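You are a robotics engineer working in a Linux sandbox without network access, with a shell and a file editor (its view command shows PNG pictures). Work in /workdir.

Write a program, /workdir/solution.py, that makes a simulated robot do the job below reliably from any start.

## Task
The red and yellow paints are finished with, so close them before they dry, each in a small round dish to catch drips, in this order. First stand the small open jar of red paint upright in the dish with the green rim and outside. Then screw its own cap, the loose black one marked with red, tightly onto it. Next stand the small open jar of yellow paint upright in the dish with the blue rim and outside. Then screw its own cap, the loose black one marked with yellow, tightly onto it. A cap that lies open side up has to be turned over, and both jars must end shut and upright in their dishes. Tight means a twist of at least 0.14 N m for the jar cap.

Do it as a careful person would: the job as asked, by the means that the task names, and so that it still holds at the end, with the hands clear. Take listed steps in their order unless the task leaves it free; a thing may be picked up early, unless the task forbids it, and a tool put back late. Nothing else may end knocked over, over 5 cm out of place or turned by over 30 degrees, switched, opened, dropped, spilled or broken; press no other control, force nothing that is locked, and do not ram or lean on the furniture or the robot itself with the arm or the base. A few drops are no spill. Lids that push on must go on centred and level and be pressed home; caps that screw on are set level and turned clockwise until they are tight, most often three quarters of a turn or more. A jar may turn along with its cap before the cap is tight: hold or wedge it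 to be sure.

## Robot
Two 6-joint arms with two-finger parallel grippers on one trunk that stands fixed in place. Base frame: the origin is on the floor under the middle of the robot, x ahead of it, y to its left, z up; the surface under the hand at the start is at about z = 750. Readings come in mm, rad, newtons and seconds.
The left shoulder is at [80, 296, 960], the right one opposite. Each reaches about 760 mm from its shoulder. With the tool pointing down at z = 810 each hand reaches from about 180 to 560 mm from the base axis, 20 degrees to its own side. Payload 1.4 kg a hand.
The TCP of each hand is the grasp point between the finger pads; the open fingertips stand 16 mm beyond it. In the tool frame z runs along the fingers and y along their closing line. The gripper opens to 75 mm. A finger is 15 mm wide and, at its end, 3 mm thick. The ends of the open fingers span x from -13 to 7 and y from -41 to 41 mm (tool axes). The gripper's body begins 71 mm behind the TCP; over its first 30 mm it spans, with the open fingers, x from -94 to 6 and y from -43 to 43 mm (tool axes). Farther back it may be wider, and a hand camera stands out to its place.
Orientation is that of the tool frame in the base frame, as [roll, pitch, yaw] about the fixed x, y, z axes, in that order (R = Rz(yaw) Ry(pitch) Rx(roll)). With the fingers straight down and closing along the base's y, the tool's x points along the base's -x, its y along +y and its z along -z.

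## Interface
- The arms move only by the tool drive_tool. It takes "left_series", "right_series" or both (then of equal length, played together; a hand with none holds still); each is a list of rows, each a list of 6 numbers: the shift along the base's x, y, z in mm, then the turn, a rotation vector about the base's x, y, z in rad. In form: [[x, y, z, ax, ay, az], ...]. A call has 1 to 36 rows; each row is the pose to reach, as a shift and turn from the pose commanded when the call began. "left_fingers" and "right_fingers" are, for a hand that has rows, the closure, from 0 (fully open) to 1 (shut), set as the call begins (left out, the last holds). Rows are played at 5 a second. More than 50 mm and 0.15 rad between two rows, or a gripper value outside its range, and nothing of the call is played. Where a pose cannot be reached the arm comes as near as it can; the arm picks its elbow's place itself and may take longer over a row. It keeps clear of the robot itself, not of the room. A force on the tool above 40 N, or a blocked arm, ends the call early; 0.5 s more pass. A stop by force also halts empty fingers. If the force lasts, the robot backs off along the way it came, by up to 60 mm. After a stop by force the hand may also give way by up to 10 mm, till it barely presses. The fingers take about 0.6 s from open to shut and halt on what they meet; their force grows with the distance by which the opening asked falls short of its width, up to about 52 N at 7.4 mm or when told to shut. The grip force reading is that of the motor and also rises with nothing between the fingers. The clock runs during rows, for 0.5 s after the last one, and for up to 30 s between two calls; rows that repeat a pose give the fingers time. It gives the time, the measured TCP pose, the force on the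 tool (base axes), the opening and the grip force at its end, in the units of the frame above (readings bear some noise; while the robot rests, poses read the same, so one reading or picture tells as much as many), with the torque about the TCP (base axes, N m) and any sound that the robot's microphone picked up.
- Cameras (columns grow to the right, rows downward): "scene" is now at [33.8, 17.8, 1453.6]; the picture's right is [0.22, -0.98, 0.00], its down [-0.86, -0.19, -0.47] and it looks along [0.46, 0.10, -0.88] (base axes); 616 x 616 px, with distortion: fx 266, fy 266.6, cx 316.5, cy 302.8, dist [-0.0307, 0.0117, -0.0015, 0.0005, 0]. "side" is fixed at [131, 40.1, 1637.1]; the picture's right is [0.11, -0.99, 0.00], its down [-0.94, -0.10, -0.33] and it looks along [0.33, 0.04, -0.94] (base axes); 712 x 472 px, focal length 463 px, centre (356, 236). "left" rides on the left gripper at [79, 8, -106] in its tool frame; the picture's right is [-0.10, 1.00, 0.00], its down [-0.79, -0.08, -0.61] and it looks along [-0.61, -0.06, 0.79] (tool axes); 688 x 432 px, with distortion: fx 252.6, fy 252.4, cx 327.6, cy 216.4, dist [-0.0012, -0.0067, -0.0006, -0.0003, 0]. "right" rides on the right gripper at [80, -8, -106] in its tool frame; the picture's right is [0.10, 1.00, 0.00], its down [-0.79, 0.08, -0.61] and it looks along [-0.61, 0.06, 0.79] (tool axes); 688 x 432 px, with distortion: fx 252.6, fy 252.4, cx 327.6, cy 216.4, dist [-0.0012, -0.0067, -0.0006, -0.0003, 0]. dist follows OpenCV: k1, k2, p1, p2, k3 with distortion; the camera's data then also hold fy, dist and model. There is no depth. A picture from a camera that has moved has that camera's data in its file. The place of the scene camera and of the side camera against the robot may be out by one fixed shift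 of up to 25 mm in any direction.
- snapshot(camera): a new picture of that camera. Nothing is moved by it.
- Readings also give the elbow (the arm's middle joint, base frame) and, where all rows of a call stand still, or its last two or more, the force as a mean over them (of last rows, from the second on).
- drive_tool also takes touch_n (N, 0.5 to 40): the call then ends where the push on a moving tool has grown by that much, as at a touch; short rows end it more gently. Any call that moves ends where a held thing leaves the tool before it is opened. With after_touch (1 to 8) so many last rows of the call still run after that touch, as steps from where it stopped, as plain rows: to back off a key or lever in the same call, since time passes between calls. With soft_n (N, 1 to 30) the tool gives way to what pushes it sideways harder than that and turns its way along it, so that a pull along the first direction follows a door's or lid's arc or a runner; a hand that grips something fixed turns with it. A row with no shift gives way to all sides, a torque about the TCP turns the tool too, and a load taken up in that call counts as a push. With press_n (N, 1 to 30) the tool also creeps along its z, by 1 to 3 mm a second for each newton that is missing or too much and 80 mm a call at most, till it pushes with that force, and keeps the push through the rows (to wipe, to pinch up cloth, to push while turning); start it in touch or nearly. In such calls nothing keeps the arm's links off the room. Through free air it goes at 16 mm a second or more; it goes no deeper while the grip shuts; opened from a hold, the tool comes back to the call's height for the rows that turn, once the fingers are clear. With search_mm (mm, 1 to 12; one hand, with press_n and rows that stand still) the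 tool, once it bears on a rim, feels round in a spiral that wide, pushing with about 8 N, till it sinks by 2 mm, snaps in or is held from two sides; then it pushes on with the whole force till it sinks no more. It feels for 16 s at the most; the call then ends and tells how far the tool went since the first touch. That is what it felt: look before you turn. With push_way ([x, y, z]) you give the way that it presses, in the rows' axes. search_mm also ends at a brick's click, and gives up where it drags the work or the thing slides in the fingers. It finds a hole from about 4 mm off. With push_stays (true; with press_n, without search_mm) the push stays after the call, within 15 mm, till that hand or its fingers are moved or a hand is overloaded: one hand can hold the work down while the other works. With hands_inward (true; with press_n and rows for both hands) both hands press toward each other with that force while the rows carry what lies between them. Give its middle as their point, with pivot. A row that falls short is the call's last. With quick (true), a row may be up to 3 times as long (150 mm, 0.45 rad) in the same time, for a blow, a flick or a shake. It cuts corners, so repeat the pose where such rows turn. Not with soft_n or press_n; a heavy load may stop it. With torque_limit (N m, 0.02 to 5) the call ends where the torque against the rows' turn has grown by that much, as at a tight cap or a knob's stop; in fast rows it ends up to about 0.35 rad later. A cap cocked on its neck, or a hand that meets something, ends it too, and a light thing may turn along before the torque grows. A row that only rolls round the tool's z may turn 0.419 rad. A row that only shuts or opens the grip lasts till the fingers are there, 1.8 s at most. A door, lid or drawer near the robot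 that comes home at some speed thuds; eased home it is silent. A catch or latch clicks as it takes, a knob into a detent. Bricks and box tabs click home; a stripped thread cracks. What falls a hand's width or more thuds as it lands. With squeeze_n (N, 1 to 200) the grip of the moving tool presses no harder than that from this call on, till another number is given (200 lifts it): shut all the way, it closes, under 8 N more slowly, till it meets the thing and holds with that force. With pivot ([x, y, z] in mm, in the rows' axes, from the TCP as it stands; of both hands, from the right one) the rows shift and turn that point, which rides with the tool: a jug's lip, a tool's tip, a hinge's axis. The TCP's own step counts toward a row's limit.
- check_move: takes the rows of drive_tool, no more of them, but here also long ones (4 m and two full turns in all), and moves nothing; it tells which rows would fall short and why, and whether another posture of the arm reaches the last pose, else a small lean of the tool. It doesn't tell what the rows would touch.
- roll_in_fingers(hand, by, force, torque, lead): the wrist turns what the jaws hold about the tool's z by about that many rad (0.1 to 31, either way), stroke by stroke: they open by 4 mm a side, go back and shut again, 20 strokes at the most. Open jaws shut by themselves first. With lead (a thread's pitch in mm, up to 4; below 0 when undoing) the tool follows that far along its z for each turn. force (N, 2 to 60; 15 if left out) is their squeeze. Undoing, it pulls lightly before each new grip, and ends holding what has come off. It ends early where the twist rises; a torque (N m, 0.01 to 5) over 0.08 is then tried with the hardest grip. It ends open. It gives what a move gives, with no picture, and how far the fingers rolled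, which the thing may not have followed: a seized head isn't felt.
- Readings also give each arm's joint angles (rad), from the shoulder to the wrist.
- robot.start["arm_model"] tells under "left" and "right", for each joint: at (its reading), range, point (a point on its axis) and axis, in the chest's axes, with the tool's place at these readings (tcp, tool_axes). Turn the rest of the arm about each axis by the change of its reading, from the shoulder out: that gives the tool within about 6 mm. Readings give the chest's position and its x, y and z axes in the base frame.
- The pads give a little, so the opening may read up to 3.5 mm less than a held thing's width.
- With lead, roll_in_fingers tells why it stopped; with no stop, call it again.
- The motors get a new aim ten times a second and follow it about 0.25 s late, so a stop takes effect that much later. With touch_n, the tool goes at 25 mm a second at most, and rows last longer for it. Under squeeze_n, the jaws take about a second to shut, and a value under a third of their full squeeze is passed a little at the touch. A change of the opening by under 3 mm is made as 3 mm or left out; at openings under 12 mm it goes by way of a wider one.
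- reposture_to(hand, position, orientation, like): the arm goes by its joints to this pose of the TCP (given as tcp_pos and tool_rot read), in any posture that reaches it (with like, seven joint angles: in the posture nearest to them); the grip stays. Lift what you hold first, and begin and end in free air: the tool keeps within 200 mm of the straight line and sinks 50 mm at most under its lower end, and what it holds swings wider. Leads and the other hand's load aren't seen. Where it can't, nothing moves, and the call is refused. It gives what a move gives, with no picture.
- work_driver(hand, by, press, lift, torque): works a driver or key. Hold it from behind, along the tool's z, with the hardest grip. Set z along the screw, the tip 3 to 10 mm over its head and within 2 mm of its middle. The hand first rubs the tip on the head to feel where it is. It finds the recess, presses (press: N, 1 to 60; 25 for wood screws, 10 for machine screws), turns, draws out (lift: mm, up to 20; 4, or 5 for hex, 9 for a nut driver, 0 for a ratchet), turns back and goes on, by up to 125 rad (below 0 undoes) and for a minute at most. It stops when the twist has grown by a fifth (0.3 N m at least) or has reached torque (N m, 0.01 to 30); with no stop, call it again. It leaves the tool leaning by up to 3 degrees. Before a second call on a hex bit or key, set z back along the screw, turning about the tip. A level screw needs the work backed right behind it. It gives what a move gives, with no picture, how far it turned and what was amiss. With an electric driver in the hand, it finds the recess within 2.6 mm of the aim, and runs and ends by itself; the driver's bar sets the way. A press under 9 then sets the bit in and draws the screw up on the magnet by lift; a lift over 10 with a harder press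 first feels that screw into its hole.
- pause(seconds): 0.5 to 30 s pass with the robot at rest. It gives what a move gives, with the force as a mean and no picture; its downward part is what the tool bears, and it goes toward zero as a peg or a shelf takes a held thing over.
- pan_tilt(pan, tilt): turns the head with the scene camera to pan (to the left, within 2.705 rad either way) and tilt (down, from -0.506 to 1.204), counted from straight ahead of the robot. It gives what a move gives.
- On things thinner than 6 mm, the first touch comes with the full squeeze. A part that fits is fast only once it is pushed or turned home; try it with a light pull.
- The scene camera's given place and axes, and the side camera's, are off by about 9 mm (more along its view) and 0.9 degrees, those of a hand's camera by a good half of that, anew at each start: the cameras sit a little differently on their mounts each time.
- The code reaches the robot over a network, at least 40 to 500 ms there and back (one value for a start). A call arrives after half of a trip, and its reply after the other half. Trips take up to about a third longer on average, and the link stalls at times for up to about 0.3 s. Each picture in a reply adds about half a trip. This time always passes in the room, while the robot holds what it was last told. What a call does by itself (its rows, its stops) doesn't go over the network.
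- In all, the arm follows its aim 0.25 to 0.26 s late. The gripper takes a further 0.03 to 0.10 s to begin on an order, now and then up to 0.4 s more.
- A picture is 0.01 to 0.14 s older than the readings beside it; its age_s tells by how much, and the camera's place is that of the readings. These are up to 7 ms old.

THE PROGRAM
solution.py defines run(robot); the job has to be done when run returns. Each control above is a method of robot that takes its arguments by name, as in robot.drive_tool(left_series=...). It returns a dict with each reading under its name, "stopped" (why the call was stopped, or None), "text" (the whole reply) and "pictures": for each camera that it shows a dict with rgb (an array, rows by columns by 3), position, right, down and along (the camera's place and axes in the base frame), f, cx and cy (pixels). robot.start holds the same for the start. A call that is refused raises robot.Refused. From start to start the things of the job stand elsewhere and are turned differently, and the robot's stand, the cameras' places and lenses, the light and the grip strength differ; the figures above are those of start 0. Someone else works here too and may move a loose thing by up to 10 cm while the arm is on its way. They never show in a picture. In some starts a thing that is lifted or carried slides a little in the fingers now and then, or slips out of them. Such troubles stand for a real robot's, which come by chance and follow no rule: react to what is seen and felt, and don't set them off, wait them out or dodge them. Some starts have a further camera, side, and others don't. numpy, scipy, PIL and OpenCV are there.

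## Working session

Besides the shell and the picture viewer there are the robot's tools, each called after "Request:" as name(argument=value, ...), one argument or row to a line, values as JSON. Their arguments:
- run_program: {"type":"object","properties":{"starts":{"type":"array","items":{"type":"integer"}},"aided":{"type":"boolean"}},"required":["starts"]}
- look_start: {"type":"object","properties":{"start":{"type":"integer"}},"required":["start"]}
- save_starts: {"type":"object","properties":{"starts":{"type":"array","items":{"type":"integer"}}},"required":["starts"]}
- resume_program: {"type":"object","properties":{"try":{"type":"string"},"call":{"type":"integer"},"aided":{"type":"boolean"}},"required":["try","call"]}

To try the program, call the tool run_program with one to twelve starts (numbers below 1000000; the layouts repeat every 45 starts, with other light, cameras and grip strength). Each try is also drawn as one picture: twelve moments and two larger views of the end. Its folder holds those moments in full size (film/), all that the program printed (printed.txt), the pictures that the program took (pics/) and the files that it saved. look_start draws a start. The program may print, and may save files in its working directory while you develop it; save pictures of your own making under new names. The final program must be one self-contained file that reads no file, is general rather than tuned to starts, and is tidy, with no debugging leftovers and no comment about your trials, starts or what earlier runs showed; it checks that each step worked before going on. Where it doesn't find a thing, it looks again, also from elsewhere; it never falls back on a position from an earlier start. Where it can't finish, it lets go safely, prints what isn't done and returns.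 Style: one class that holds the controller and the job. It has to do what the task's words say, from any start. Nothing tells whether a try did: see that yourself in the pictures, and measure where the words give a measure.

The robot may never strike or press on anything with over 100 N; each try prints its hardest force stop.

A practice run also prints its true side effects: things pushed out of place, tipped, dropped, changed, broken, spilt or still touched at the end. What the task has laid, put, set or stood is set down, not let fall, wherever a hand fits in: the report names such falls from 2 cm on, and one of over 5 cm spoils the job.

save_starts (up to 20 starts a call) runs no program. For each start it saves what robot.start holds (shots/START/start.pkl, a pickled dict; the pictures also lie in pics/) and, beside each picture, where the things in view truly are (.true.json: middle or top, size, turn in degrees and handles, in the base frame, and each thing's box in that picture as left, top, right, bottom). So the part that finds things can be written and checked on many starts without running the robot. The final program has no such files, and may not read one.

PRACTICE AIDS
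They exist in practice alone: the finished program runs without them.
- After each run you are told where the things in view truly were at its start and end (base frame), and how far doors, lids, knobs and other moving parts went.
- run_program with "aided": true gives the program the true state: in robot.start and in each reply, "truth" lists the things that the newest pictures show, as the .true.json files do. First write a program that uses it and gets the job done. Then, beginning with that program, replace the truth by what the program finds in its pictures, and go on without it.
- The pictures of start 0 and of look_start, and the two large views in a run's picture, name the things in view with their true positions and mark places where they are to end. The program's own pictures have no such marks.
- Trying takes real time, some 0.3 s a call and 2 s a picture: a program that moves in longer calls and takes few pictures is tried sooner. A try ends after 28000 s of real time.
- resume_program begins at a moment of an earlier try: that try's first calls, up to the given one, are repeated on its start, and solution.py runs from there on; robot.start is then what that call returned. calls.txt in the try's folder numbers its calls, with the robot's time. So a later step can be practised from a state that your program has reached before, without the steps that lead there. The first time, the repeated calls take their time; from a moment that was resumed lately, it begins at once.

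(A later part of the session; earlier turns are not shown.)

```bash
cd /workdir && cat src/b_arm.py
```

```text
class PaintCloser:
    """The controller of both arms and the job that they do."""

    def __init__(self, robot):
        self.robot = robot
        self.reading = robot.start
        self.arms = {hand: self.make_arm(hand) for hand in SIDE}
        self.spots, self.hues = np.zeros((0, 3)), np.zeros(0)
        self.lift = 0.0             # how much higher the arms stand over the table than they are told to
        self.scene_pose = None
        self.things = {}            # (kind, colour): the middle of its foot
        self.clutter = np.zeros((0, 4))
        self.bare = np.zeros((0, 3))

    # ------------------------------------------------------------ the arms' model

    def make_arm(self, hand):
        start = self.robot.start
        model, chest = start["arm_model"][hand], np.array(start["chest position"])
        p, R = self.read_pose(hand)
        camera = make_view(hand, start["pictures"][hand])
        told = ((camera.p - p) @ R, R.T @ camera.R)
        at, limits = np.array(model["at"])[JOINTS], np.array(model["range"])[JOINTS]
        limits[2, 0] = ELBOW_BEND
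        return SimpleNamespace(
            at=at, limits=limits, points=np.array(model["point"])[JOINTS] + chest,
            axes=unit(np.array(model["axis"])[JOINTS]), tcp=np.array(model["tcp"]) + chest,
            tool=Rotation.from_matrix(np.array(model["tool_axes"]).T).as_matrix(),
            told_mount=told, mount=told, zero=np.zeros(6), fixes=[], fix_weights=None,
            joints=at.copy(), aim=at.copy(), aim_pose=(p, R), lag=np.array([-PLAY, PLAY]),
            strain=np.zeros(6), width=OPEN, load=None)

    def read_pose(self, hand):
        return (np.array(self.reading[hand + "_tcp_pos"]),
                Rotation.from_euler("xyz", self.reading[hand + "_tool_rot"]).as_matrix())

    def chain(self, hand, joints):
        """The tool's place, axes and Jacobian by the arm's plain model."""
        arm = self.arms[hand]
        R, shift, points, axes = np.eye(3), np.zeros(3), [], []
        for point, axis, step in zip(arm.points, arm.axes, turn(arm.axes * (joints - arm.at)[:, None])):
            points.append(R @ point + shift)
            axes.append(R @ axis)
            shift, R = shift + R @ (point - step @ point), R @ step
        p = R @ arm.tcp + shift
        return p, R @ arm.tool, np.vstack([np.cross(axes, p - points).T, np.transpose(axes)])

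    def true_chain(self, hand, joints):
        """The same with the joints' true zeros and what the cameras found at postures like this."""
        arm = self.arms[hand]
        p, R, jacobian = self.chain(hand, joints + arm.zero)
        p = p + self.lift * UP
        if arm.fixes:
            fix = self.kinship(joints[None], np.array([f[0] for f in arm.fixes]))[0] @ arm.fix_weights
            p, R = p + fix[:3], turn(fix[3:]) @ R
        return p, R, jacobian

    @staticmethod
    def kinship(a, b):
        gap = (((a[:, None] - b) * [1, 1, 1, 0.7, 0.7, 0.4]) ** 2).sum(2)
        return np.exp(-gap / 0.5) + 0.3 * np.exp(-gap / 0.02)

    def add_fix(self, hand, joints, p, R):
        """Remember where the tool truly was at these joint readings; older finds count less."""
        arm = self.arms[hand]
        model_p, model_R, _ = self.chain(hand, joints + arm.zero)
        arm.fixes.append((joints, np.r_[p - model_p - self.lift * UP, turn_between(R, model_R)]))
        postures, errors = (np.array(column) for column in zip(*arm.fixes))
        doubt = np.r_[np.full(len(postures) - 1, 0.2), 0.02]
        arm.fix_weights = np.linalg.solve(self.kinship(postures, postures) + np.diag(doubt), errors)

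    def solve(self, hand, p, R, joints, chain=None):
        """The joint readings for a pose of the tool, near the given ones; None if it is out of reach."""
        limits, scale = self.arms[hand].limits, np.array([1, 1, 1, 200, 200, 200])
        for _ in range(40):
            at_p, at_R, jacobian = (chain or self.true_chain)(hand, joints)
            error = np.r_[p - at_p, turn_between(R, at_R)] * scale
            if np.linalg.norm(error) < 0.03:
                return joints
            jacobian = jacobian * scale[:, None]
            step = np.linalg.solve(jacobian.T @ jacobian + 20 * np.eye(6), jacobian.T @ error)
            joints = joints + step * min(1, 0.4 / np.abs(step).max())
            if chain is None:
                joints = np.clip(joints, limits[:, 0] + 0.04, limits[:, 1] - 0.04)
        return None

    def posture(self, hand, p, R, like="down"):
        """The joint readings for a pose, elbow up, and the room that they leave; None if out of reach."""
        joints = self.solve(hand, p, R, np.array(POSTURES[like]))
        if joints is None:
            return None, 0.0
        limits = self.arms[hand].limits
        return joints, min((joints - limits[:, 0]).min(), (limits[:, 1] - joints).min())

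    def pose(self, hand):
        return self.true_chain(hand, self.arms[hand].joints)[:2]

    def heading_to(self, hand, p):
        """The heading of a place as seen from the hand's shoulder."""
        way = p - self.arms[hand].points[0]
        return np.arctan2(way[1], way[0])

    # ------------------------------------------------------------ moving

    def pace(self, hand, start, end):
        """How many rows at full speed a short way between two postures takes."""
        (start_p, start_R, _), (p, R, _) = self.chain(hand, start), self.chain(hand, end)
        return max(np.linalg.norm(p - start_p) / 32, np.linalg.norm(turn_between(R, start_R)) / 0.1)

    def send(self, hand, aims, **options):
        """Play joint aims as rows and take up the readings."""
        arm = self.arms[hand]
        aims = [a + share * (b - a) for a, b in zip([arm.aim] + aims, aims)
                for share in np.linspace(0, 1, 2 + int(0.75 * self.pace(hand, a, b)))[1:]]
        for first in range(0, len(aims), 36):
            poses = [self.chain(hand, aim)[:2] for aim in aims[first:first + 36]]
            rows = [[*map(float, p - arm.aim_pose[0]), *map(float, turn_between(R, arm.aim_pose[1]))]
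                    for p, R in poses]
            self.reading = self.robot.drive_tool(**{hand + "_series": rows}, **options)
            arm.aim, arm.aim_pose = aims[first:first + 36][-1], poses[-1]
            for name, each in self.arms.items():
                each.width = self.reading[name + "_width"]
            rough = np.array(self.reading[hand + "_joint angles"])[JOINTS]
            exact = self.solve(hand, *self.read_pose(hand), rough, self.chain)
            arm.joints = rough if exact is None else exact
            if self.reading["stopped"]:
                arm.aim, arm.aim_pose, arm.strain = arm.joints, self.read_pose(hand), np.zeros(6)
                raise Setback(f"the {hand} arm {self.reading['stopped']}")

    def follow(self, hand, path, push=0.0, learn=True):
        """Lead the joints along a path, ahead of it by their friction and by what a push downwards needs."""
        arm = self.arms[hand]
        expected, lead, aims = arm.joints, arm.aim - arm.strain, []
        way = np.zeros(6)
        for joints in path:
            moves = np.abs(joints - expected) > STEP
            way = np.where(moves, np.sign(joints - expected), way)
            lead = np.where(moves | (way * (joints - expected) > 0), joints + np.where(way > 0, arm.lag[1], arm.lag[0]), lead)
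            expected = np.where(moves, joints, expected)
            arm.strain = -push / 1000 * self.true_chain(hand, joints)[2][2] / STIFFNESS
            aims.append(lead + arm.strain)
        self.send(hand, aims + aims[-1:])
        if learn:
            for k, sign in enumerate((-1, 1)):
                lag = sign * np.clip(sign * (arm.aim - arm.joints), -0.5 * PLAY, 3 * PLAY)
                arm.lag[k] += 0.4 * (way == sign) * (lag - arm.lag[k])

    @staticmethod
    def eased(length):
        """Shares of a way of so many rows at full speed, with a gentle start and end."""
        count = int(np.ceil(length + min(3, 2 * np.sqrt(length)) + 1e-6))
        speed = np.minimum(np.minimum(np.arange(1, count + 1), np.arange(count, 0, -1)), 4)
        return np.cumsum(speed) / speed.sum()

    def path(self, hand, poses):
        """The joints' path through poses of the tool."""
        path = [self.arms[hand].joints]
        for p, R in poses:
            path.append(self.solve(hand, p, R, path[-1]))
            if path[-1] is None:
                raise Setback(f"the {hand} arm cannot reach along its way")
        return path[1:]

    def line(self, hand, p, R, speed):
        """The joints' path for a straight way of the tool, at so many mm a row."""
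        start_p, start_R = self.pose(hand)
        swing = turn_between(R, start_R)
        shares = self.eased(max(np.linalg.norm(p - start_p), 300 * np.linalg.norm(swing)) / speed)
        return self.path(hand, [(start_p + share * (p - start_p), turn(share * swing) @ start_R) for share in shares])

    def move(self, hand, p, R=None, speed=25.0, within=None):
        """Move the tool straight to a true pose; with within, correct till it is that near."""
        R = self.pose(hand)[1] if R is None else R
        self.follow(hand, self.line(hand, p, R, speed))
        for _ in range(6 if within else 0):
            at_p, at_R = self.pose(hand)
            if np.linalg.norm(at_p - p) < within and np.linalg.norm(turn_between(R, at_R)) < 0.01 * within:
                break
            self.follow(hand, self.line(hand, p, R, speed))

    def swing(self, hand, joints):
        """Go to a posture with all joints moving evenly."""
        start = self.arms[hand].joints
        stops = np.linspace(start, joints, 11)
        pace = max(self.pace(hand, a, b) for a, b in zip(stops, stops[1:]))
        self.follow(hand, [start + share * (joints - start) for share in self.eased(10 * pace)])

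    def travel(self, hand, p, R, like="down"):
        """Go to a pose in free air, by way of higher ones if something stands between."""
        goal = self.posture(hand, p, R, like)[0]
        if goal is None:
            raise Setback(f"the {hand} arm cannot reach {np.round(p)}")
        start, (start_p, start_R) = self.arms[hand].joints, self.pose(hand)
        body, posts = self.hand_points(hand), self.posts()

        def room(joints):
            at_p, at_R, _ = self.true_chain(hand, joints)
            points = at_p + body @ at_R.T
            return min(clearance(points, posts).min(), points[:, 2].min() - TABLE)

        needed = min(25, room(start) - 3, room(goal) - 3)
        for rise in (0, 30, 60, 100):
            stops = [self.solve(hand, start_p + rise * UP, start_R, start), self.solve(hand, p + rise * UP, R, goal)]
            stops = [own if stop is None else stop for stop, own in zip(stops, (start, goal))]
            if all(room(stops[0] + share * (stops[1] - stops[0])) > needed for share in np.linspace(0, 1, 20)):
                break
        for joints in stops + [goal]:
            if np.abs(joints - self.arms[hand].joints).max() > 0.03:
                self.swing(hand, joints)

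    def go_to(self, hand, station):
        x, y, z, heading, lean = station
        self.travel(hand, np.array([x, SIDE[hand] * y, z], float),
                    tool_turn(SIDE[hand] * np.radians(heading), np.radians(lean)))

    def grip(self, hand, width, force=200):
        """Set the fingers' opening; at 0 they shut with this force. Returns the opening that they reach."""
        rows = 8 if width == 0 else 3
        self.send(hand, [self.arms[hand].aim] * rows, squeeze_n=force, **{hand + "_fingers": 1 - width / OPEN})
        return self.arms[hand].width

    def hand_points(self, hand, width=None):
        arm = self.arms[hand]
        return hand_points(arm.width if width is None else width, arm.mount[0])
```

```bash
cd /workdir && cat src/c_see.py
```

```text
    # ------------------------------------------------------------ where the cameras are

    def take(self, camera):
        """A new picture, with its camera placed by the arm's model or as it was mapped."""
        view = make_view(camera, self.robot.snapshot(camera=camera)["pictures"][camera])
        if camera not in SIDE:
            if self.scene_pose:
                view.p, view.R = self.scene_pose
            return view
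        arm = self.arms[camera]
        R = view.R @ arm.told_mount[1].T
        joints = self.solve(camera, view.p - R @ arm.told_mount[0], R, arm.joints, self.chain)
        view.joints = arm.joints = arm.joints if joints is None else joints
        view.p, view.R = self.camera_pose(camera, view.joints)
        self.hide_hand(view, arm.width)
        return view

    def camera_pose(self, hand, joints):
        p, R, _ = self.true_chain(hand, joints)
        place, axes = self.arms[hand].mount
        return p + R @ place, R @ axes

    def tool_view(self, view):
        """The same picture with its camera placed in the tool frame."""
        place, axes = self.arms[view.camera].mount
        return SimpleNamespace(**{**vars(view), "p": place, "R": axes, "free": np.ones_like(view.free)})

    def hide_hand(self, view, width):
        """Mask the fingers and what they hold."""
        own, fingers, load = self.tool_view(view), finger_points(width), self.arms[view.camera].load
        parts = [fingers[side * fingers[:, 1] >= 0] for side in (1, -1)]
        if load:
            radius, height = SIZES[load.name[0]]
            parts.append(load.foot + circle_edges(own, load.foot, load.axis,
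                                                  [(radius, 0, 0, 354), (radius, height, 0, 354)])[0])
        hidden = np.zeros(view.free.shape, np.uint8)
        for part in parts:
            cv2.fillConvexPoly(hidden, cv2.convexHull(np.round(project(own, part)).astype(np.int32)), 1)
        hidden[int(project(own, np.array([7.0, 0, -45]))[1]):] = 1
        view.free = 1 - cv2.dilate(hidden, np.ones((5, 5))).astype(np.float32)

    def pair_spots(self, view, p, R, tolerance):
        """Which of a view's spots are which landmarks, if its camera is at this pose."""
        if not len(view.rays) or not len(self.spots):
            return np.zeros(0, int), np.zeros(0, int)
        gaps = np.linalg.norm(view.rays[:, None] - unit(self.spots - p) @ R, axis=2)
        gaps += np.abs(wrap(view.hues[:, None] - self.hues)) > 0.6
        own = np.nonzero(gaps.min(1) < tolerance)[0]
        return own, gaps.argmin(1)[own]

    def fit_camera(self, view, R, tolerances, doubt):
        """Fit a camera's pose to the landmarks, from the axes R on; doubt is that of the view's own pose.

        Returns the pose and how many spots agree with it.
        """
        x = np.r_[0, 0, 0, turn_between(R, view.R)]
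        pivot = view.p + 130 * view.R[:, 2]

        def pose(x):
            return pivot + x[:3] + turn(x[3:]) @ (view.p - pivot), turn(x[3:]) @ view.R

        def errors(x):
            p, R = pose(x)
            reach = np.linalg.norm(self.spots[known] - p, axis=1, keepdims=True)
            miss = ((self.spots[known] - p) / reach @ R - view.rays[own]) / np.hypot(0.001, 0.2 / reach)
            return np.r_[(miss / (1 + (miss ** 2).sum(1, keepdims=True) / 4) ** 0.35).ravel(),
                         x / np.repeat(doubt, 3)]

        x[:3] = (turn(x[3:]) - np.eye(3)) @ (pivot - view.p)
        for tolerance in tolerances:
            own, known = self.pair_spots(view, *pose(x), tolerance)
            x = least_squares(errors, x, x_scale=np.repeat([1, 0.005], 3), method="lm").x
        return *pose(x), len(self.pair_spots(view, *pose(x), 0.008)[0])

    def match_roughly(self, view):
        """Place a camera whose pose may be off by many degrees; True if enough spots agree."""
        seen, known = view.rays @ view.R.T, unit(self.spots - view.p)
        own, other = np.nonzero((np.linalg.norm(seen[:, None] - known, axis=2) < 0.28)
                                & (np.abs(wrap(view.hues[:, None] - self.hues)) < 0.5))
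        seen, known = seen[own], known[other]
        guesses = [turn(b * spin) @ turn(np.cross(a, b)) for a, b in zip(seen, known)
                   for spin in np.arange(-0.15, 0.16, 0.03)]
        guesses.sort(key=lambda g: -np.exp(-((seen @ g.T - known) ** 2).sum(1) / 0.02 ** 2).sum())
        fits = [self.fit_camera(view, g @ view.R, (0.035, 0.025, 0.015, 0.01), (20, 0.08)) for g in guesses[:8]]
        p, R, count = max(fits, key=lambda fit: fit[2], default=(None, None, 0))
        if count >= 7:
            view.p, view.R = p, R
        return count >= 7

    def add_spots(self, view):
        new = np.setdiff1d(np.arange(len(view.rays)), self.pair_spots(view, view.p, view.R, 0.025)[0])
        ways = view.rays[new] @ view.R.T
        self.spots = np.r_[self.spots, view.p + ways * (TABLE - view.p[2]) / ways[:, 2:]]
        self.hues = np.r_[self.hues, view.hues[new]]

    def find_mount(self, hand, views):
        """Place a hand's camera against its open fingertips."""
        own = self.tool_view(views[0])
        marks = FINGER_MARK * np.array([[1, 1, 1], [1, -1, 1]])
        for level in (70, 50, 100):
            grey = np.percentile([view.rgb.mean(2) for view in views], level, axis=0)
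            pixels = [finger_mark(grey, guess) for guess in project(own, marks)]
            if all(pixel is not None for pixel in pixels):
                shift = least_squares(lambda d: (project(own, marks - d) - pixels).ravel(), np.zeros(3)).x
                self.arms[hand].mount = (own.p + shift, own.R)
                return
        raise Setback(f"the {hand} camera does not show its fingertips clearly")

    def adjust(self, views, tolerance):
        """Fit the cameras, the landmarks, the joints' zeros and the cameras' tilts to each other."""
        pairs = [self.pair_spots(view, view.p, view.R, tolerance) for view in views]
        counts = np.bincount(np.concatenate([known for _, known in pairs]), minlength=len(self.spots))
        first_spot = 6 * len(views)
        first_arm = {"left": first_spot + 2 * len(counts), "right": first_spot + 2 * len(counts) + 9}
        size = first_arm["right"] + 10
        for _ in range(6):
            normal, slope = 1e-4 * np.eye(size), np.zeros(size)

            def add(error, columns, jacobian, doubt):
                error, jacobian = error / doubt, jacobian / np.reshape(doubt, (-1, 1))
                normal[np.ix_(columns, columns)] += jacobian.T @ jacobian
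                slope[columns] += jacobian.T @ error

            for k, (view, (own, known)) in enumerate(zip(views, pairs)):
                columns = list(range(6 * k, 6 * k + 6))
                for ray, j in zip(view.rays[own] @ view.R.T, known):
                    reach = np.linalg.norm(self.spots[j] - view.p)
                    way = (self.spots[j] - view.p) / reach
                    across = (np.eye(3) - np.outer(way, way)) / reach
                    add(way - ray, columns + [first_spot + 2 * j, first_spot + 2 * j + 1],
                        np.c_[-across, np.cross(np.eye(3), ray).T * -1, across[:, :2]],
                        np.hypot(0.001, np.linalg.norm(way - ray) / 1.5))
                if view.camera not in SIDE:
                    add(np.r_[view.p - view.told[0], turn_between(view.R, view.told[1])], columns,
                        np.eye(6), np.repeat([25, 0.03], 3))
                    continue
                arm, first = self.arms[view.camera], first_arm[view.camera]
                p, R = self.camera_pose(view.camera, view.joints)
                tcp, _, jacobian = self.true_chain(view.camera, view.joints)
                jacobian[:3] += np.cross(jacobian[3:].T, p - tcp).T
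                tilt = np.r_[np.cross(R.T, p - tcp).T, R]
                add(np.r_[view.p - p, turn_between(view.R, R)], columns + list(range(first, first + 9)) + [size - 1],
                    np.c_[np.eye(6), -jacobian, -tilt, -np.eye(6)[2]], np.repeat([1.2, 0.005], 3))
            for hand, first in first_arm.items():
                arm = self.arms[hand]
                add(np.r_[arm.zero, turn_between(arm.told_mount[1].T, arm.mount[1].T)], list(range(first, first + 9)),
                    np.eye(9), np.array([0.02, 0.02, 0.02, 0.06, 0.06, 0.06, 0.008, 0.008, 0.008]))
            add(np.array([self.lift]), [size - 1], np.eye(1), 5.0)

            step = -np.linalg.solve(normal, slope)
            for view, change in zip(views, step[:first_spot].reshape(-1, 6)):
                view.p, view.R = view.p + change[:3], turn(change[3:]) @ view.R
            self.spots[:, :2] += step[first_spot:first_arm["left"]].reshape(-1, 2)
            self.lift += step[-1]
            for hand, first in first_arm.items():
                arm = self.arms[hand]
                tilt = turn(arm.mount[1] @ step[first + 6:first + 9])
                anchor = FINGER_MARK * [1, 0, 1]
                arm.zero = arm.zero + step[first:first + 6]
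                arm.mount = (anchor + tilt @ (arm.mount[0] - anchor), tilt @ arm.mount[1])
        self.spots, self.hues = self.spots[counts >= 2], self.hues[counts >= 2]

    def note_fix(self, view):
        place, axes = self.arms[view.camera].mount
        R = view.R @ axes.T
        self.add_fix(view.camera, view.joints, view.p - R @ place, R)

    def map_table(self, scene, hand_views):
        """Map the table's spots and calibrate both arms by them; returns the views that were placed."""
        for hand, views in hand_views.items():
            self.find_mount(hand, views)
            for view in views:
                self.hide_hand(view, OPEN)
        views = [scene] + [view for views in hand_views.values() for view in views]
        for view in views:
            view.told = (view.p, view.R)
            view.rays, view.hues = find_spots(view)
        self.add_spots(scene)
        placed = [scene]
        for view in 2 * views[1:]:
            if not any(view is other for other in placed) and self.match_roughly(view):
                self.add_spots(view)
                placed.append(view)
        if any(sum(view.camera == hand for view in placed) < 3 for hand in SIDE):
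            raise Setback("the hand cameras find too few landmarks on the table")
        self.adjust(placed, 0.02)
        for view in placed:
            view.rays, view.hues = find_spots(view)
            self.add_spots(view)
        self.adjust(placed, 0.012)
        self.adjust(placed, 0.006)
        self.scene_pose = (scene.p, scene.R)
        for view in placed[1:]:
            self.note_fix(view)
        return placed

    def survey(self, shift):
        """Look over the table with all cameras, from stations shifted by so much; the arms end parked."""
        for hand in SIDE:
            self.go_to(hand, PARK)
            self.grip(hand, OPEN)
        self.robot.pan_tilt(pan=0.0, tilt=1.05)
        scene, hand_views = self.take("scene"), {hand: [] for hand in SIDE}
        for hand, views in hand_views.items():
            for station in SURVEY:
                self.go_to(hand, station + shift)
                views.append(self.look(hand) if self.scene_pose else self.take(hand))
            self.go_to(hand, PARK)
        if self.scene_pose:
            return [scene] + hand_views["left"] + hand_views["right"]
        return self.map_table(scene, hand_views)

    def look(self, hand):
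        """A picture of a hand's camera, placed by the landmarks; it also corrects the arm's model."""
        view = self.take(hand)
        view.rays, view.hues = find_spots(view)
        p, R, view.agree = self.fit_camera(view, view.R, (0.035, 0.02, 0.01), (1.5, 0.008))
        if view.agree >= 3:
            view.p, view.R = p, R
            self.note_fix(view)
        return view

    # ------------------------------------------------------------ where the things are

    @staticmethod
    def scan(views, kind, colour, xs, ys, height=TABLE, step=2.0):
        """The feet in a range, and how much the views look as if such a thing stood on each."""
        feet = table_grid(step, xs, ys).reshape(-1, 3) + (height - TABLE) * UP
        parts = np.array_split(feet, len(feet) // 5000 + 1)
        return feet, np.concatenate([joint_likeness(views, kind, colour, part) for part in parts])

    def find_near(self, view, kind, colour, foot, reach=12):
        """The exact foot of a thing near the given one, or None if the view does not show it there."""
        feet, scores = self.scan([view], kind, colour, *square(foot, reach), foot[2], 1.0)
        if scores.max() < 0.45:
            return None
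        return sharpen(view, kind, feet[scores > 0.95 * scores.max()].mean(0))

    def find_within(self, views, kind, colour, xs=(190, 780), ys=(-360, 360), height=TABLE):
        """The foot of a thing wherever it is in a range, or None."""
        feet, scores = self.scan(views, kind, colour, xs, ys, height, 4.0 if kind == "dish" else 3.0)
        found = []
        while scores.max() > 0.3 and len(found) < 4:
            foot = feet[scores.argmax()]
            scores[np.linalg.norm(feet - foot, axis=1) < (60 if kind == "dish" else 20)] = 0
            near, close = self.scan(views, kind, colour, *square(foot, 5), height, 1.0)
            foot, score = near[close > 0.97 * close.max()].mean(0), close.max()
            if kind == "dish":
                score *= self.dish_colour(views, colour, foot)
            found.append((score, foot))
        score, foot = max(found, key=lambda item: item[0], default=(0, None))
        return foot if score > 0.35 else None

    @staticmethod
    def dish_colour(views, colour, foot):
        """From 0 to 1: how clearly the dish at this foot has a rim and an outside of this colour."""
        outside = np.vstack([ring(DISH_R - 0.5, DISH_H), ring(DISH_R - 1, DISH_H - 4, -70, 70, 12),
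                             ring(DISH_R - 3, DISH_H - 9, -70, 70, 12)])
        shares = {name: np.nan_to_num([probe(view, name, foot[None], outside)[0] for view in views]).max()
                  for _, name in PAINTS}
        return ramp(shares[colour], 0, 0.08) * shares[colour] / (sum(shares.values()) + 1e-6)

    def map_clutter(self, views):
        """Thin posts wherever no view sees through to the table, other than at the things of the job."""
        grid = table_grid(4.0, (230, 800), (-450, 450))

        def filled(height):
            shown, clear = 0, 0
            for view in views:
                pixels = project(view, grid + height * UP)
                seen = sample(view.free, pixels) > 0.99
                thing = sample(cv2.dilate(colour_maps(view)["thing"], np.ones((3, 3))), pixels)
                shown, clear = shown + seen, clear + (seen & (thing < 0.4))
            cells = ndimage.binary_closing((shown >= 3) & (clear <= 0.15 * shown), np.ones((3, 3)))
            return ndimage.binary_opening(cells, np.ones((3, 3)))

        low, tall = filled(9), filled(29)
        tops = np.maximum(low * CAP_H, (tall | low & ndimage.binary_dilation(tall, iterations=4)) * (JAR_H + 3))
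        for (kind, _), foot in self.things.items():
            tops[np.linalg.norm(grid - foot, axis=2) < SIZES[kind][0] + (15 if kind == "dish" else 4)] = 0
        self.clutter = np.c_[grid[tops > 0][:, :2], np.full((tops > 0).sum(), 1.5), TABLE + tops[tops > 0]]

    def posts(self, *but):
        """All that stands on the table as posts (x, y, radius, top), but for the given things."""
        own = [[*foot[:2], SIZES[name[0]][0], foot[2] + SIZES[name[0]][1]]
               for name, foot in self.things.items() if name not in but]
        return np.r_[self.clutter, np.reshape(own, (-1, 4))]

    def take_stock(self, views):
        """Find the things of the job afresh, however far it has got, and all else that is in the way."""
        self.things = {}
        for paint, colour in PAINTS:
            dish, jar, cap = self.find_within(views, "dish", colour), None, None
            if dish is not None:
                inside = square(dish, 20)
                cap = self.find_within(views, "cap", paint, *inside, TABLE + DISH_FLOOR + CAP_HOME + 1)
                jar = (self.find_within(views, "jar", paint, *inside, TABLE + DISH_FLOOR) if cap is None
                       else cap - (CAP_HOME + 1) * UP)
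            for name, foot in ((("dish", colour), dish), (("jar", paint), jar), (("cap", paint), cap)):
                if foot is None and name[0] != "dish":
                    foot = self.find_within(views, *name)
                if foot is not None:
                    self.things[name] = foot
        self.map_clutter(views)
        feet = table_grid(10.0, (260, 520), (-240, 241)).reshape(-1, 3)
        self.bare = feet[bareness(views, feet) > 0.7]
```

```bash
cd /workdir && cat src/d_hold.py src/e_screw.py src/f_job.py
```

```text
    # ------------------------------------------------------------ picking up and setting down

    def room(self, hand, p, R, width, posts):
        """How far the hand keeps from the posts and the table, with more asked of its far parts."""
        body = self.hand_points(hand, width)
        points, far = p + body @ R.T, np.linalg.norm(body - GRIP, axis=1)
        posts = posts[np.linalg.norm(posts[:, :2] - p[:2], axis=1) < 260]
        gaps = np.minimum(clearance(points, posts), np.where(far > 45, points[:, 2] - TABLE, np.inf))
        return (gaps - 0.05 * np.maximum(far - 30, 0)).min()

    def best_heading(self, hand, kind, foot, lean, posts):
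        """The merit of the best heading for holding a thing that stands there, and that heading."""
        straight, options = self.heading_to(hand, foot), []
        for aside in np.radians(np.arange(-90, 91, 5)):
            p, R = grip_pose(foot, straight + aside, lean, TIP_HEIGHT[kind])
            room = min(self.room(hand, p, R, AJAR, posts), self.room(hand, p, R, 30, posts) + 3, 8)
            options.append((room - 2 * abs(aside), straight + aside, p, R))
        best = (-np.inf, straight)
        for merit, heading, p, R in sorted(options, key=lambda option: -option[0])[:16]:
            if merit > best[0]:
                joints, spare = self.posture(hand, p, R)
                if joints is not None and self.solve(hand, p + HOVER * UP, R, joints) is not None:
                    best = max(best, (merit - 30 * max(0.3 - spare, 0), heading))
        return best

    def plan_grip(self, name, hands, leans, goal=None):
        """The hand, heading and lean for taking a thing and, if there is a goal, for bringing it there."""
        plans = []
        for hand in hands:
            for lean in np.radians(leans):
                merit, heading = self.best_heading(hand, name[0], self.things[name], lean, self.posts(name))
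                if goal and np.isfinite(merit):
                    foot = self.things[goal] + DISH_FLOOR * UP
                    merit = min(merit, self.best_heading(hand, name[0], foot, lean, self.posts(name, goal))[0])
                plans.append((merit - 3 * lean, hand, heading, lean))
        merit, *plan = max(plans)
        if merit < -12:
            raise Setback(f"no hand can get at the {name[1]} {name[0]}")
        return plan

    def parked(self, hand):
        return np.linalg.norm(self.pose(hand)[0] - np.array(PARK[:3]) * [1, SIDE[hand], 1]) < 30

    def clear_way(self, hand):
        """Park the other arm."""
        for other in SIDE:
            if other != hand and not self.parked(other):
                self.go_to(other, PARK)

    def refind(self, view, name, reach=12):
        """Bring a thing's place up to date from a near view."""
        foot = self.find_near(view, *name, self.things[name], reach)
        if foot is None:
            raise Setback(f"the {name[1]} {name[0]} is not where it was")
        self.things[name] = foot
        return foot

    def hover(self, name, hand, heading, lean):
        """Bring the open hand over a thing and find that exactly; returns the view."""
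        self.clear_way(hand)
        p, R = grip_pose(self.things[name], heading, lean, TIP_HEIGHT[name[0]])
        self.travel(hand, p + HOVER * UP, R)
        self.grip(hand, AJAR)
        view = self.look(hand)
        self.refind(view, name)
        return view

    def pick(self, name, hand, heading, lean):
        """From over a thing, go down and grip it."""
        tip = TIP_HEIGHT[name[0]]
        p, R = grip_pose(self.things[name], heading, lean, tip)
        self.move(hand, p + (SIZES[name[0]][1] - tip + 14) * UP, R, speed=12, within=2.0)
        foot = self.refind(self.look(hand), name)
        self.move(hand, *grip_pose(foot, heading, lean, tip), speed=12, within=1.5)
        self.seize(hand, name, foot, UP, lean)
        del self.things[name]

    def seize(self, hand, name, foot, axis, lean):
        """Shut the fingers on a thing with this foot and axis; they centre it between them."""
        width = self.grip(hand, 0)
        if not 26 < width < 34.5:
            raise Setback(f"the fingers shut to {width} mm on the {name[1]} {name[0]}")
        p, R = self.pose(hand)
        self.arms[hand].load = SimpleNamespace(name=name, foot=(foot - p) @ R * [1, 0, 1],
                                               axis=unit(axis @ R * [1, 0, 1]), lean=lean, width=width)

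    def check_hold(self, hand):
        arm = self.arms[hand]
        if arm.width < arm.load.width - 6:
            name, arm.load = arm.load.name, None
            raise Setback(f"the {name[1]} {name[0]} slipped out of the fingers")

    def load_foot(self, hand):
        p, R = self.pose(hand)
        return p + R @ self.arms[hand].load.foot

    def bring(self, hand, foot, R=None, **how):
        """Move straight so that the held thing's foot comes to this place."""
        R = self.pose(hand)[1] if R is None else R
        self.move(hand, foot - R @ self.arms[hand].load.foot, R, **how)
        self.check_hold(hand)

    def lower(self, hand, foot, R):
        """Lower the held thing onto this place till it is borne, which is sooner if it has slid in the fingers."""
        self.bring(hand, foot + 22 * UP, R, speed=10, within=1.5)
        for height in np.arange(18, -15, -3):
            self.follow(hand, self.line(hand, foot + height * UP - R @ self.arms[hand].load.foot, R, 4), learn=False)
            self.check_hold(hand)
            if self.load_foot(hand)[2] > foot[2] + height + 4:
                return self.load_foot(hand)[2]
        raise Setback("nothing bears the held thing where it was to stand")

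    def let_go(self, hand):
        """Open the fingers and draw them back: upwards near the table, else along their length."""
        arm = self.arms[hand]
        self.send(hand, [arm.joints] * 2)
        self.grip(hand, AJAR)
        arm.load = None
        p, R = self.pose(hand)
        self.move(hand, p + HOVER * (UP if p[2] < TABLE + 75 else -R[:, 2]), R, speed=15)

    def stand(self, hand, foot, R):
        """Stand the held thing on this place, let go and see that it is there; returns the view."""
        name = self.arms[hand].load.name
        self.lower(hand, foot, R)
        self.things[name] = np.r_[self.load_foot(hand)[:2], foot[2]]
        self.let_go(hand)
        view = self.look(hand)
        self.refind(view, name)
        return view

    def raise_load(self, hand):
        """Lift the held thing straight up till it clears all on the table."""
        foot = self.load_foot(hand)
        if foot[2] < TABLE + HOVER - 5:
            self.bring(hand, np.r_[foot[:2], TABLE + HOVER], speed=12)

    def set_down(self, hand):
        """Stand the held thing on bare table, where both hands can get at it; returns a view of it."""
        load = self.arms[hand].load
        self.raise_load(hand)
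        self.clear_way(hand)
        reach = np.array([np.linalg.norm((self.bare - arm.points[0])[:, :2], axis=1) for arm in self.arms.values()])
        merit = (4 * np.minimum(clearance(self.bare, self.posts()), 60) - 2 * np.maximum(reach - 440, 0).sum(0)
                 - 0.2 * np.linalg.norm(self.bare - self.load_foot(hand), axis=1))
        for _ in range(8 if len(merit) else 0):
            spot = self.bare[merit.argmax()]
            merit[np.linalg.norm(self.bare - spot, axis=1) < 35] = -np.inf
            room, heading = self.best_heading(hand, load.name[0], spot, load.lean, self.posts())
            if room < 0:
                continue
            R = tool_turn(heading, load.lean)
            if load.name[0] == "cap":
                self.travel(hand, spot + HOVER * UP - R @ load.foot, R)
            self.bring(hand, spot + HOVER * UP, R, speed=18)
            if bareness([self.look(hand)], spot[None])[0] > 0.5:
                return self.stand(hand, spot, R)
        raise Setback(f"there is no bare place for the {load.name[1]} {load.name[0]}")

    def stands_in(self, jar, dish):
        return np.linalg.norm(self.things[jar] - self.things[dish] - DISH_FLOOR * UP) < 22

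    def stand_in_dish(self, jar, dish):
        hand, heading, lean = self.plan_grip(jar, SIDE, (0, 15, 25, 35, 40, 45, 50), dish)
        self.hover(jar, hand, heading, lean)
        self.pick(jar, hand, heading, lean)
        self.raise_load(hand)
        floor = self.things[dish] + DISH_FLOOR * UP
        R = tool_turn(self.best_heading(hand, "jar", floor, lean, self.posts(dish))[1], lean)
        self.bring(hand, self.things[dish] + HOVER * UP, R, speed=18)
        floor = self.refind(self.look(hand), dish) + DISH_FLOOR * UP
        self.stand(hand, floor, R)
        if not self.stands_in(jar, dish):
            raise Setback(f"the {jar[1]} jar does not stand in its dish")

    # ------------------------------------------------------------ turning a cap over

    def hand_over(self, giver):
        """Pass the held cap to the other hand, which takes it from its closed side; returns that hand."""
        taker, side, load = "left" if giver == "right" else "right", SIDE[giver], self.arms[giver].load
        place = np.array([440.0, 30.0 * side, TABLE + 100])
        facing = unit(np.array([0.25, 0.95 * side, -0.17]))
        across = -unit(np.cross(facing, UP))
        give = np.c_[np.cross(across, -facing), across, -facing] @ turn([0, -load.lean, 0])
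        take = np.c_[side * across, np.cross(facing, side * across), facing]
        self.raise_load(giver)
        self.travel(giver, place - give @ load.foot, give, "give")
        self.bring(giver, place, give, within=2.0)
        self.look(giver)
        self.grip(taker, AJAR + 6)
        self.travel(taker, place - 70 * facing, take, "take")
        for gap in (45, 25, 6):
            self.move(taker, self.load_foot(giver) - gap * facing, take, speed=10, within=2.0)
            self.look(taker)
        self.check_hold(giver)
        self.seize(taker, load.name, self.load_foot(giver) + CAP_H * facing, -facing, 0.0)
        self.let_go(giver)
        self.check_hold(taker)
        return taker

    def ready_cap(self, cap, user, user_lean):
        """See to it that a cap lies closed side up where this hand can take it with this lean."""
        hand, heading, lean = self.plan_grip(cap, SIDE, (30, 35, 40, 45))
        closed_side_up = shows_label(self.hover(cap, hand, heading, lean), self.things[cap])
        if closed_side_up and self.best_heading(user, "cap", self.things[cap], user_lean, self.posts(cap))[0] > 0:
            return
        self.pick(cap, hand, heading, lean)
        view = self.set_down(hand if closed_side_up else self.hand_over(hand))
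        if not shows_label(view, self.things[cap]):
            raise Setback(f"the {cap[1]} cap lies open side up")

    # ------------------------------------------------------------ screwing a cap on

    def plan_screwing(self, jar, dish):
        """The hand and lean for screwing on a jar's cap, and the headings at which a stroke begins and ends."""
        foot, posts, plans = self.things[jar] + CAP_HOME * UP, self.posts(jar, dish, ("cap", jar[1])), []
        for lean in np.radians((0, 10, 20, 30)):
            for hand in SIDE:
                first = None
                for heading in self.heading_to(hand, foot) + np.radians(np.arange(80, -81, -10)):
                    p, R = grip_pose(foot, heading, lean, TIP_HEIGHT["cap"])
                    joints, spare = self.posture(hand, p, R)
                    if spare < 0.15 or self.room(hand, p, R, AJAR, posts) < 3:
                        first = None
                    elif first is not None:
                        plans.append((first - heading - 3.5 * lean - 0.001 * np.linalg.norm(p - self.arms[hand].points[0]),
                                      hand, lean, first, heading))
                    elif self.solve(hand, p + (HOVER + 5) * UP, R, joints) is not None:
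                        p, R = grip_pose(foot + 9 * UP, heading, lean + np.radians(HOOK[0][0]), TIP_HEIGHT["cap"])
                        if self.posture(hand, p, R)[1] > 0.1 and self.room(hand, p, R, 30, posts) > 3:
                            first = heading
        plans = [plan for plan in plans if plan[3] - plan[4] > 0.8]
        if not plans:
            raise Setback(f"no hand can turn a cap on the {jar[1]} jar")
        return SimpleNamespace(**dict(zip(("hand", "lean", "first", "last"), max(plans)[1:])))

    def sight_cap(self, view):
        """Bring the held cap's place in the fingers up to date by its label; returns how far it has shifted."""
        own, load = self.tool_view(view), self.arms[view.camera].load
        top = load.foot + CAP_H * load.axis
        ways = [[0, 1, 0], np.cross([0, 1, 0], load.axis)]
        seen = fit_edges(own, top, *circle_edges(own, top, load.axis, [(LABEL_R, 0, 0, 354)]), ways, 4, -1)[0]
        load.foot = seen - CAP_H * load.axis
        return np.linalg.norm(seen - top)

    def hook_pose(self, plan, neck, tilt, outside, under):
        """The tool's pose for one stage of hooking the held cap onto a neck whose top is at this place."""
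        R, ahead = tool_turn(plan.first, plan.lean + np.radians(tilt)), turn(plan.first * UP)[:, 0]
        foot = neck - (NECK_R + outside) * ahead - under * UP + R @ tool_turn(plan.first, plan.lean).T @ ahead * NECK_R
        return foot - R @ self.arms[plan.hand].load.foot, R

    def put_on(self, cap, jar, plan):
        """Take the cap, hook its rim over the jar's neck at a tilt, and level it so that it sinks on."""
        hand = plan.hand
        heading = self.plan_grip(cap, [hand], [np.degrees(plan.lean)])[1]
        self.hover(cap, hand, heading, plan.lean)
        self.pick(cap, hand, heading, plan.lean)
        self.sight_cap(self.take(hand))
        self.raise_load(hand)
        for _ in range(4):
            self.bring(hand, self.things[jar] + (JAR_H + 55) * UP, tool_turn(plan.first, plan.lean), speed=18, within=1.5)
            view = self.look(hand)
            if self.sight_cap(view) > 1.0:
                raise Setback(f"the {cap[1]} cap has slid in the fingers")
            neck = self.refind(view, jar) + JAR_H * UP
            self.move(hand, *self.hook_pose(plan, neck, *HOOK[0]), speed=12, within=1.2)
            self.note("above", neck)
            stages = [stage for a, b in zip(HOOK, HOOK[1:]) for stage in np.linspace(a, b, 5)[1:]]
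            self.follow(hand, self.path(hand, [self.hook_pose(plan, neck, *stage) for stage in stages]), learn=False)
            self.check_hold(hand)
            self.note("down", neck)
            if 3.5 < neck[2] - self.load_foot(hand)[2] < 9:
                return
            self.bring(hand, self.load_foot(hand) + 15 * UP, speed=6)
        raise Setback(f"the {cap[1]} cap does not go onto its jar")

    def orbit(self, plan, start, end, shift=np.zeros(3)):
        """The joints' path for turning the hand about the cap's upright axis, which shifts by so much meanwhile."""
        foot, held, poses = self.load_foot(plan.hand), self.arms[plan.hand].load.foot, []
        for share in self.eased(12 * abs(end - start)):
            R = tool_turn(start + share * (end - start), plan.lean)
            poses.append((foot + share * shift - R @ held, R))
        return self.path(plan.hand, poses)

    def heading(self, hand):
        across = self.pose(hand)[1][:, 1]
        return np.arctan2(-across[0], across[1])

    def regrip(self, plan, heading, rim_height):
        """Open the fingers, turn back round the cap, whose rim is at this height, and grip it anew."""
        hand, arm = plan.hand, self.arms[plan.hand]
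        self.follow(hand, [arm.joints] * 2, learn=False)
        self.grip(hand, AJAR)
        self.follow(hand, self.orbit(plan, heading + wrap(self.heading(hand) - heading), heading))
        p, R = self.pose(hand)
        arm.load.foot = (np.r_[self.load_foot(hand)[:2], rim_height] - p) @ R
        self.sight_cap(self.take(hand))
        foot = self.load_foot(hand)
        self.move(hand, *grip_pose(foot, heading, plan.lean, TIP_HEIGHT["cap"] + 1), speed=10, within=1.0)
        self.seize(hand, arm.load.name, foot, UP, plan.lean)

    def stroke(self, plan, start, end, force, shift=np.zeros(3)):
        """Press on the held cap with this force and turn it clockwise."""
        hand, arm = plan.hand, self.arms[plan.hand]
        self.sight_cap(self.take(hand))
        self.note("before")
        path, still, push = self.orbit(plan, start, end, shift), [arm.joints] * 2, force
        if force > LIGHT_PUSH:
            rest = self.reading[hand + "_contact_force"][2]
            self.follow(hand, still, push=0.75 * force, learn=False)
            self.note("press")
            push = np.clip(0.75 * force ** 2 / max(self.reading[hand + "_contact_force"][2], 1), 0.9 * force, 1.2 * force)
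            self.follow(hand, still, push=push, learn=False)
            self.note("press %.1f" % push)
        self.follow(hand, path, push=push, learn=False)
        self.note("turned")
        self.follow(hand, path[-1:] * 2, learn=False)
        self.take(hand)
        self.note("after")

    def screw(self, cap, jar, dish, plan):
        """Turn the cap, which the hand holds on the jar, till it is tight."""
        hand, floor = plan.hand, self.things[jar][2]
        try:
            turned = 0.0
            while turned < 7.5:
                if turned:
                    self.regrip(plan, plan.first, floor + max(CAP_HOME, CAP_LOOSE - 0.45 * turned))
                to_middle = np.clip(self.things[dish] - self.load_foot(hand), -3, 3) * [1, 1, 0]
                self.stroke(plan, plan.first, plan.last, LIGHT_PUSH, to_middle)
                turned += plan.first - plan.last
            middle = (plan.first + plan.last) / 2
            for _ in range(2):
                self.regrip(plan, middle + 0.39, floor + CAP_HOME)
                self.stroke(plan, middle + 0.39, middle - 0.39, HARD_PUSH)
        finally:
            self.things[cap] = np.r_[self.load_foot(hand)[:2], floor + CAP_HOME]
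            self.things[jar] = self.things[cap] - CAP_HOME * UP
            self.let_go(hand)
        self.refind(self.look(hand), cap)

    # ------------------------------------------------------------ the job

    def close_paint(self, paint, colour):
        """Carry one paint from wherever it has got to, to standing tightly shut in its dish."""
        jar, cap, dish = ("jar", paint), ("cap", paint), ("dish", colour)
        for name in (jar, cap, dish):
            if name not in self.things:
                raise Setback(f"the {name[1]} {name[0]} is nowhere to be seen")
        if not self.stands_in(jar, dish):
            self.stand_in_dish(jar, dish)
        plan = self.plan_screwing(jar, dish)
        if self.things[cap][2] > TABLE + CAP_HOME:
            self.hover(cap, plan.hand, plan.first, plan.lean)
            self.pick(cap, plan.hand, plan.first, plan.lean)
        else:
            self.ready_cap(cap, plan.hand, plan.lean)
            self.put_on(cap, jar, plan)
        self.screw(cap, jar, dish, plan)

    def free_hands(self):
        """Set down what the hands hold and draw them back from everything."""
        for arm in self.arms.values():
            if arm.load and arm.width < arm.load.width - 6:
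                arm.load = None
        for hand in sorted(SIDE, key=lambda hand: bool(self.arms[hand].load)):
            if self.arms[hand].load:
                self.set_down(hand)
            elif not self.parked(hand):
                self.let_go(hand)

    def work(self):
        waiting, lost = list(PAINTS), True
        for attempt in range(TRIES):
            try:
                if attempt:
                    self.free_hands()
                self.take_stock(self.survey(np.array([-12, 15, 10, 10, 0]) * ((attempt + 1) % 3 - 1)))
                while waiting:
                    self.close_paint(*waiting[0])
                    print(f"The {waiting.pop(0)[0]} paint is shut and stands in its dish.")
                break
            except (Setback, self.robot.Refused) as setback:
                print(f"Setback: {setback}.")
                self.note("SETBACK " + str(setback))
        for paint, colour in waiting:
            print(f"Not done: the {paint} paint is not tightly shut in the {colour} dish.")
        for step in (self.free_hands, *(partial(self.go_to, hand, PARK) for hand in SIDE)):
            with suppress(Setback, self.robot.Refused):
                step()
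```

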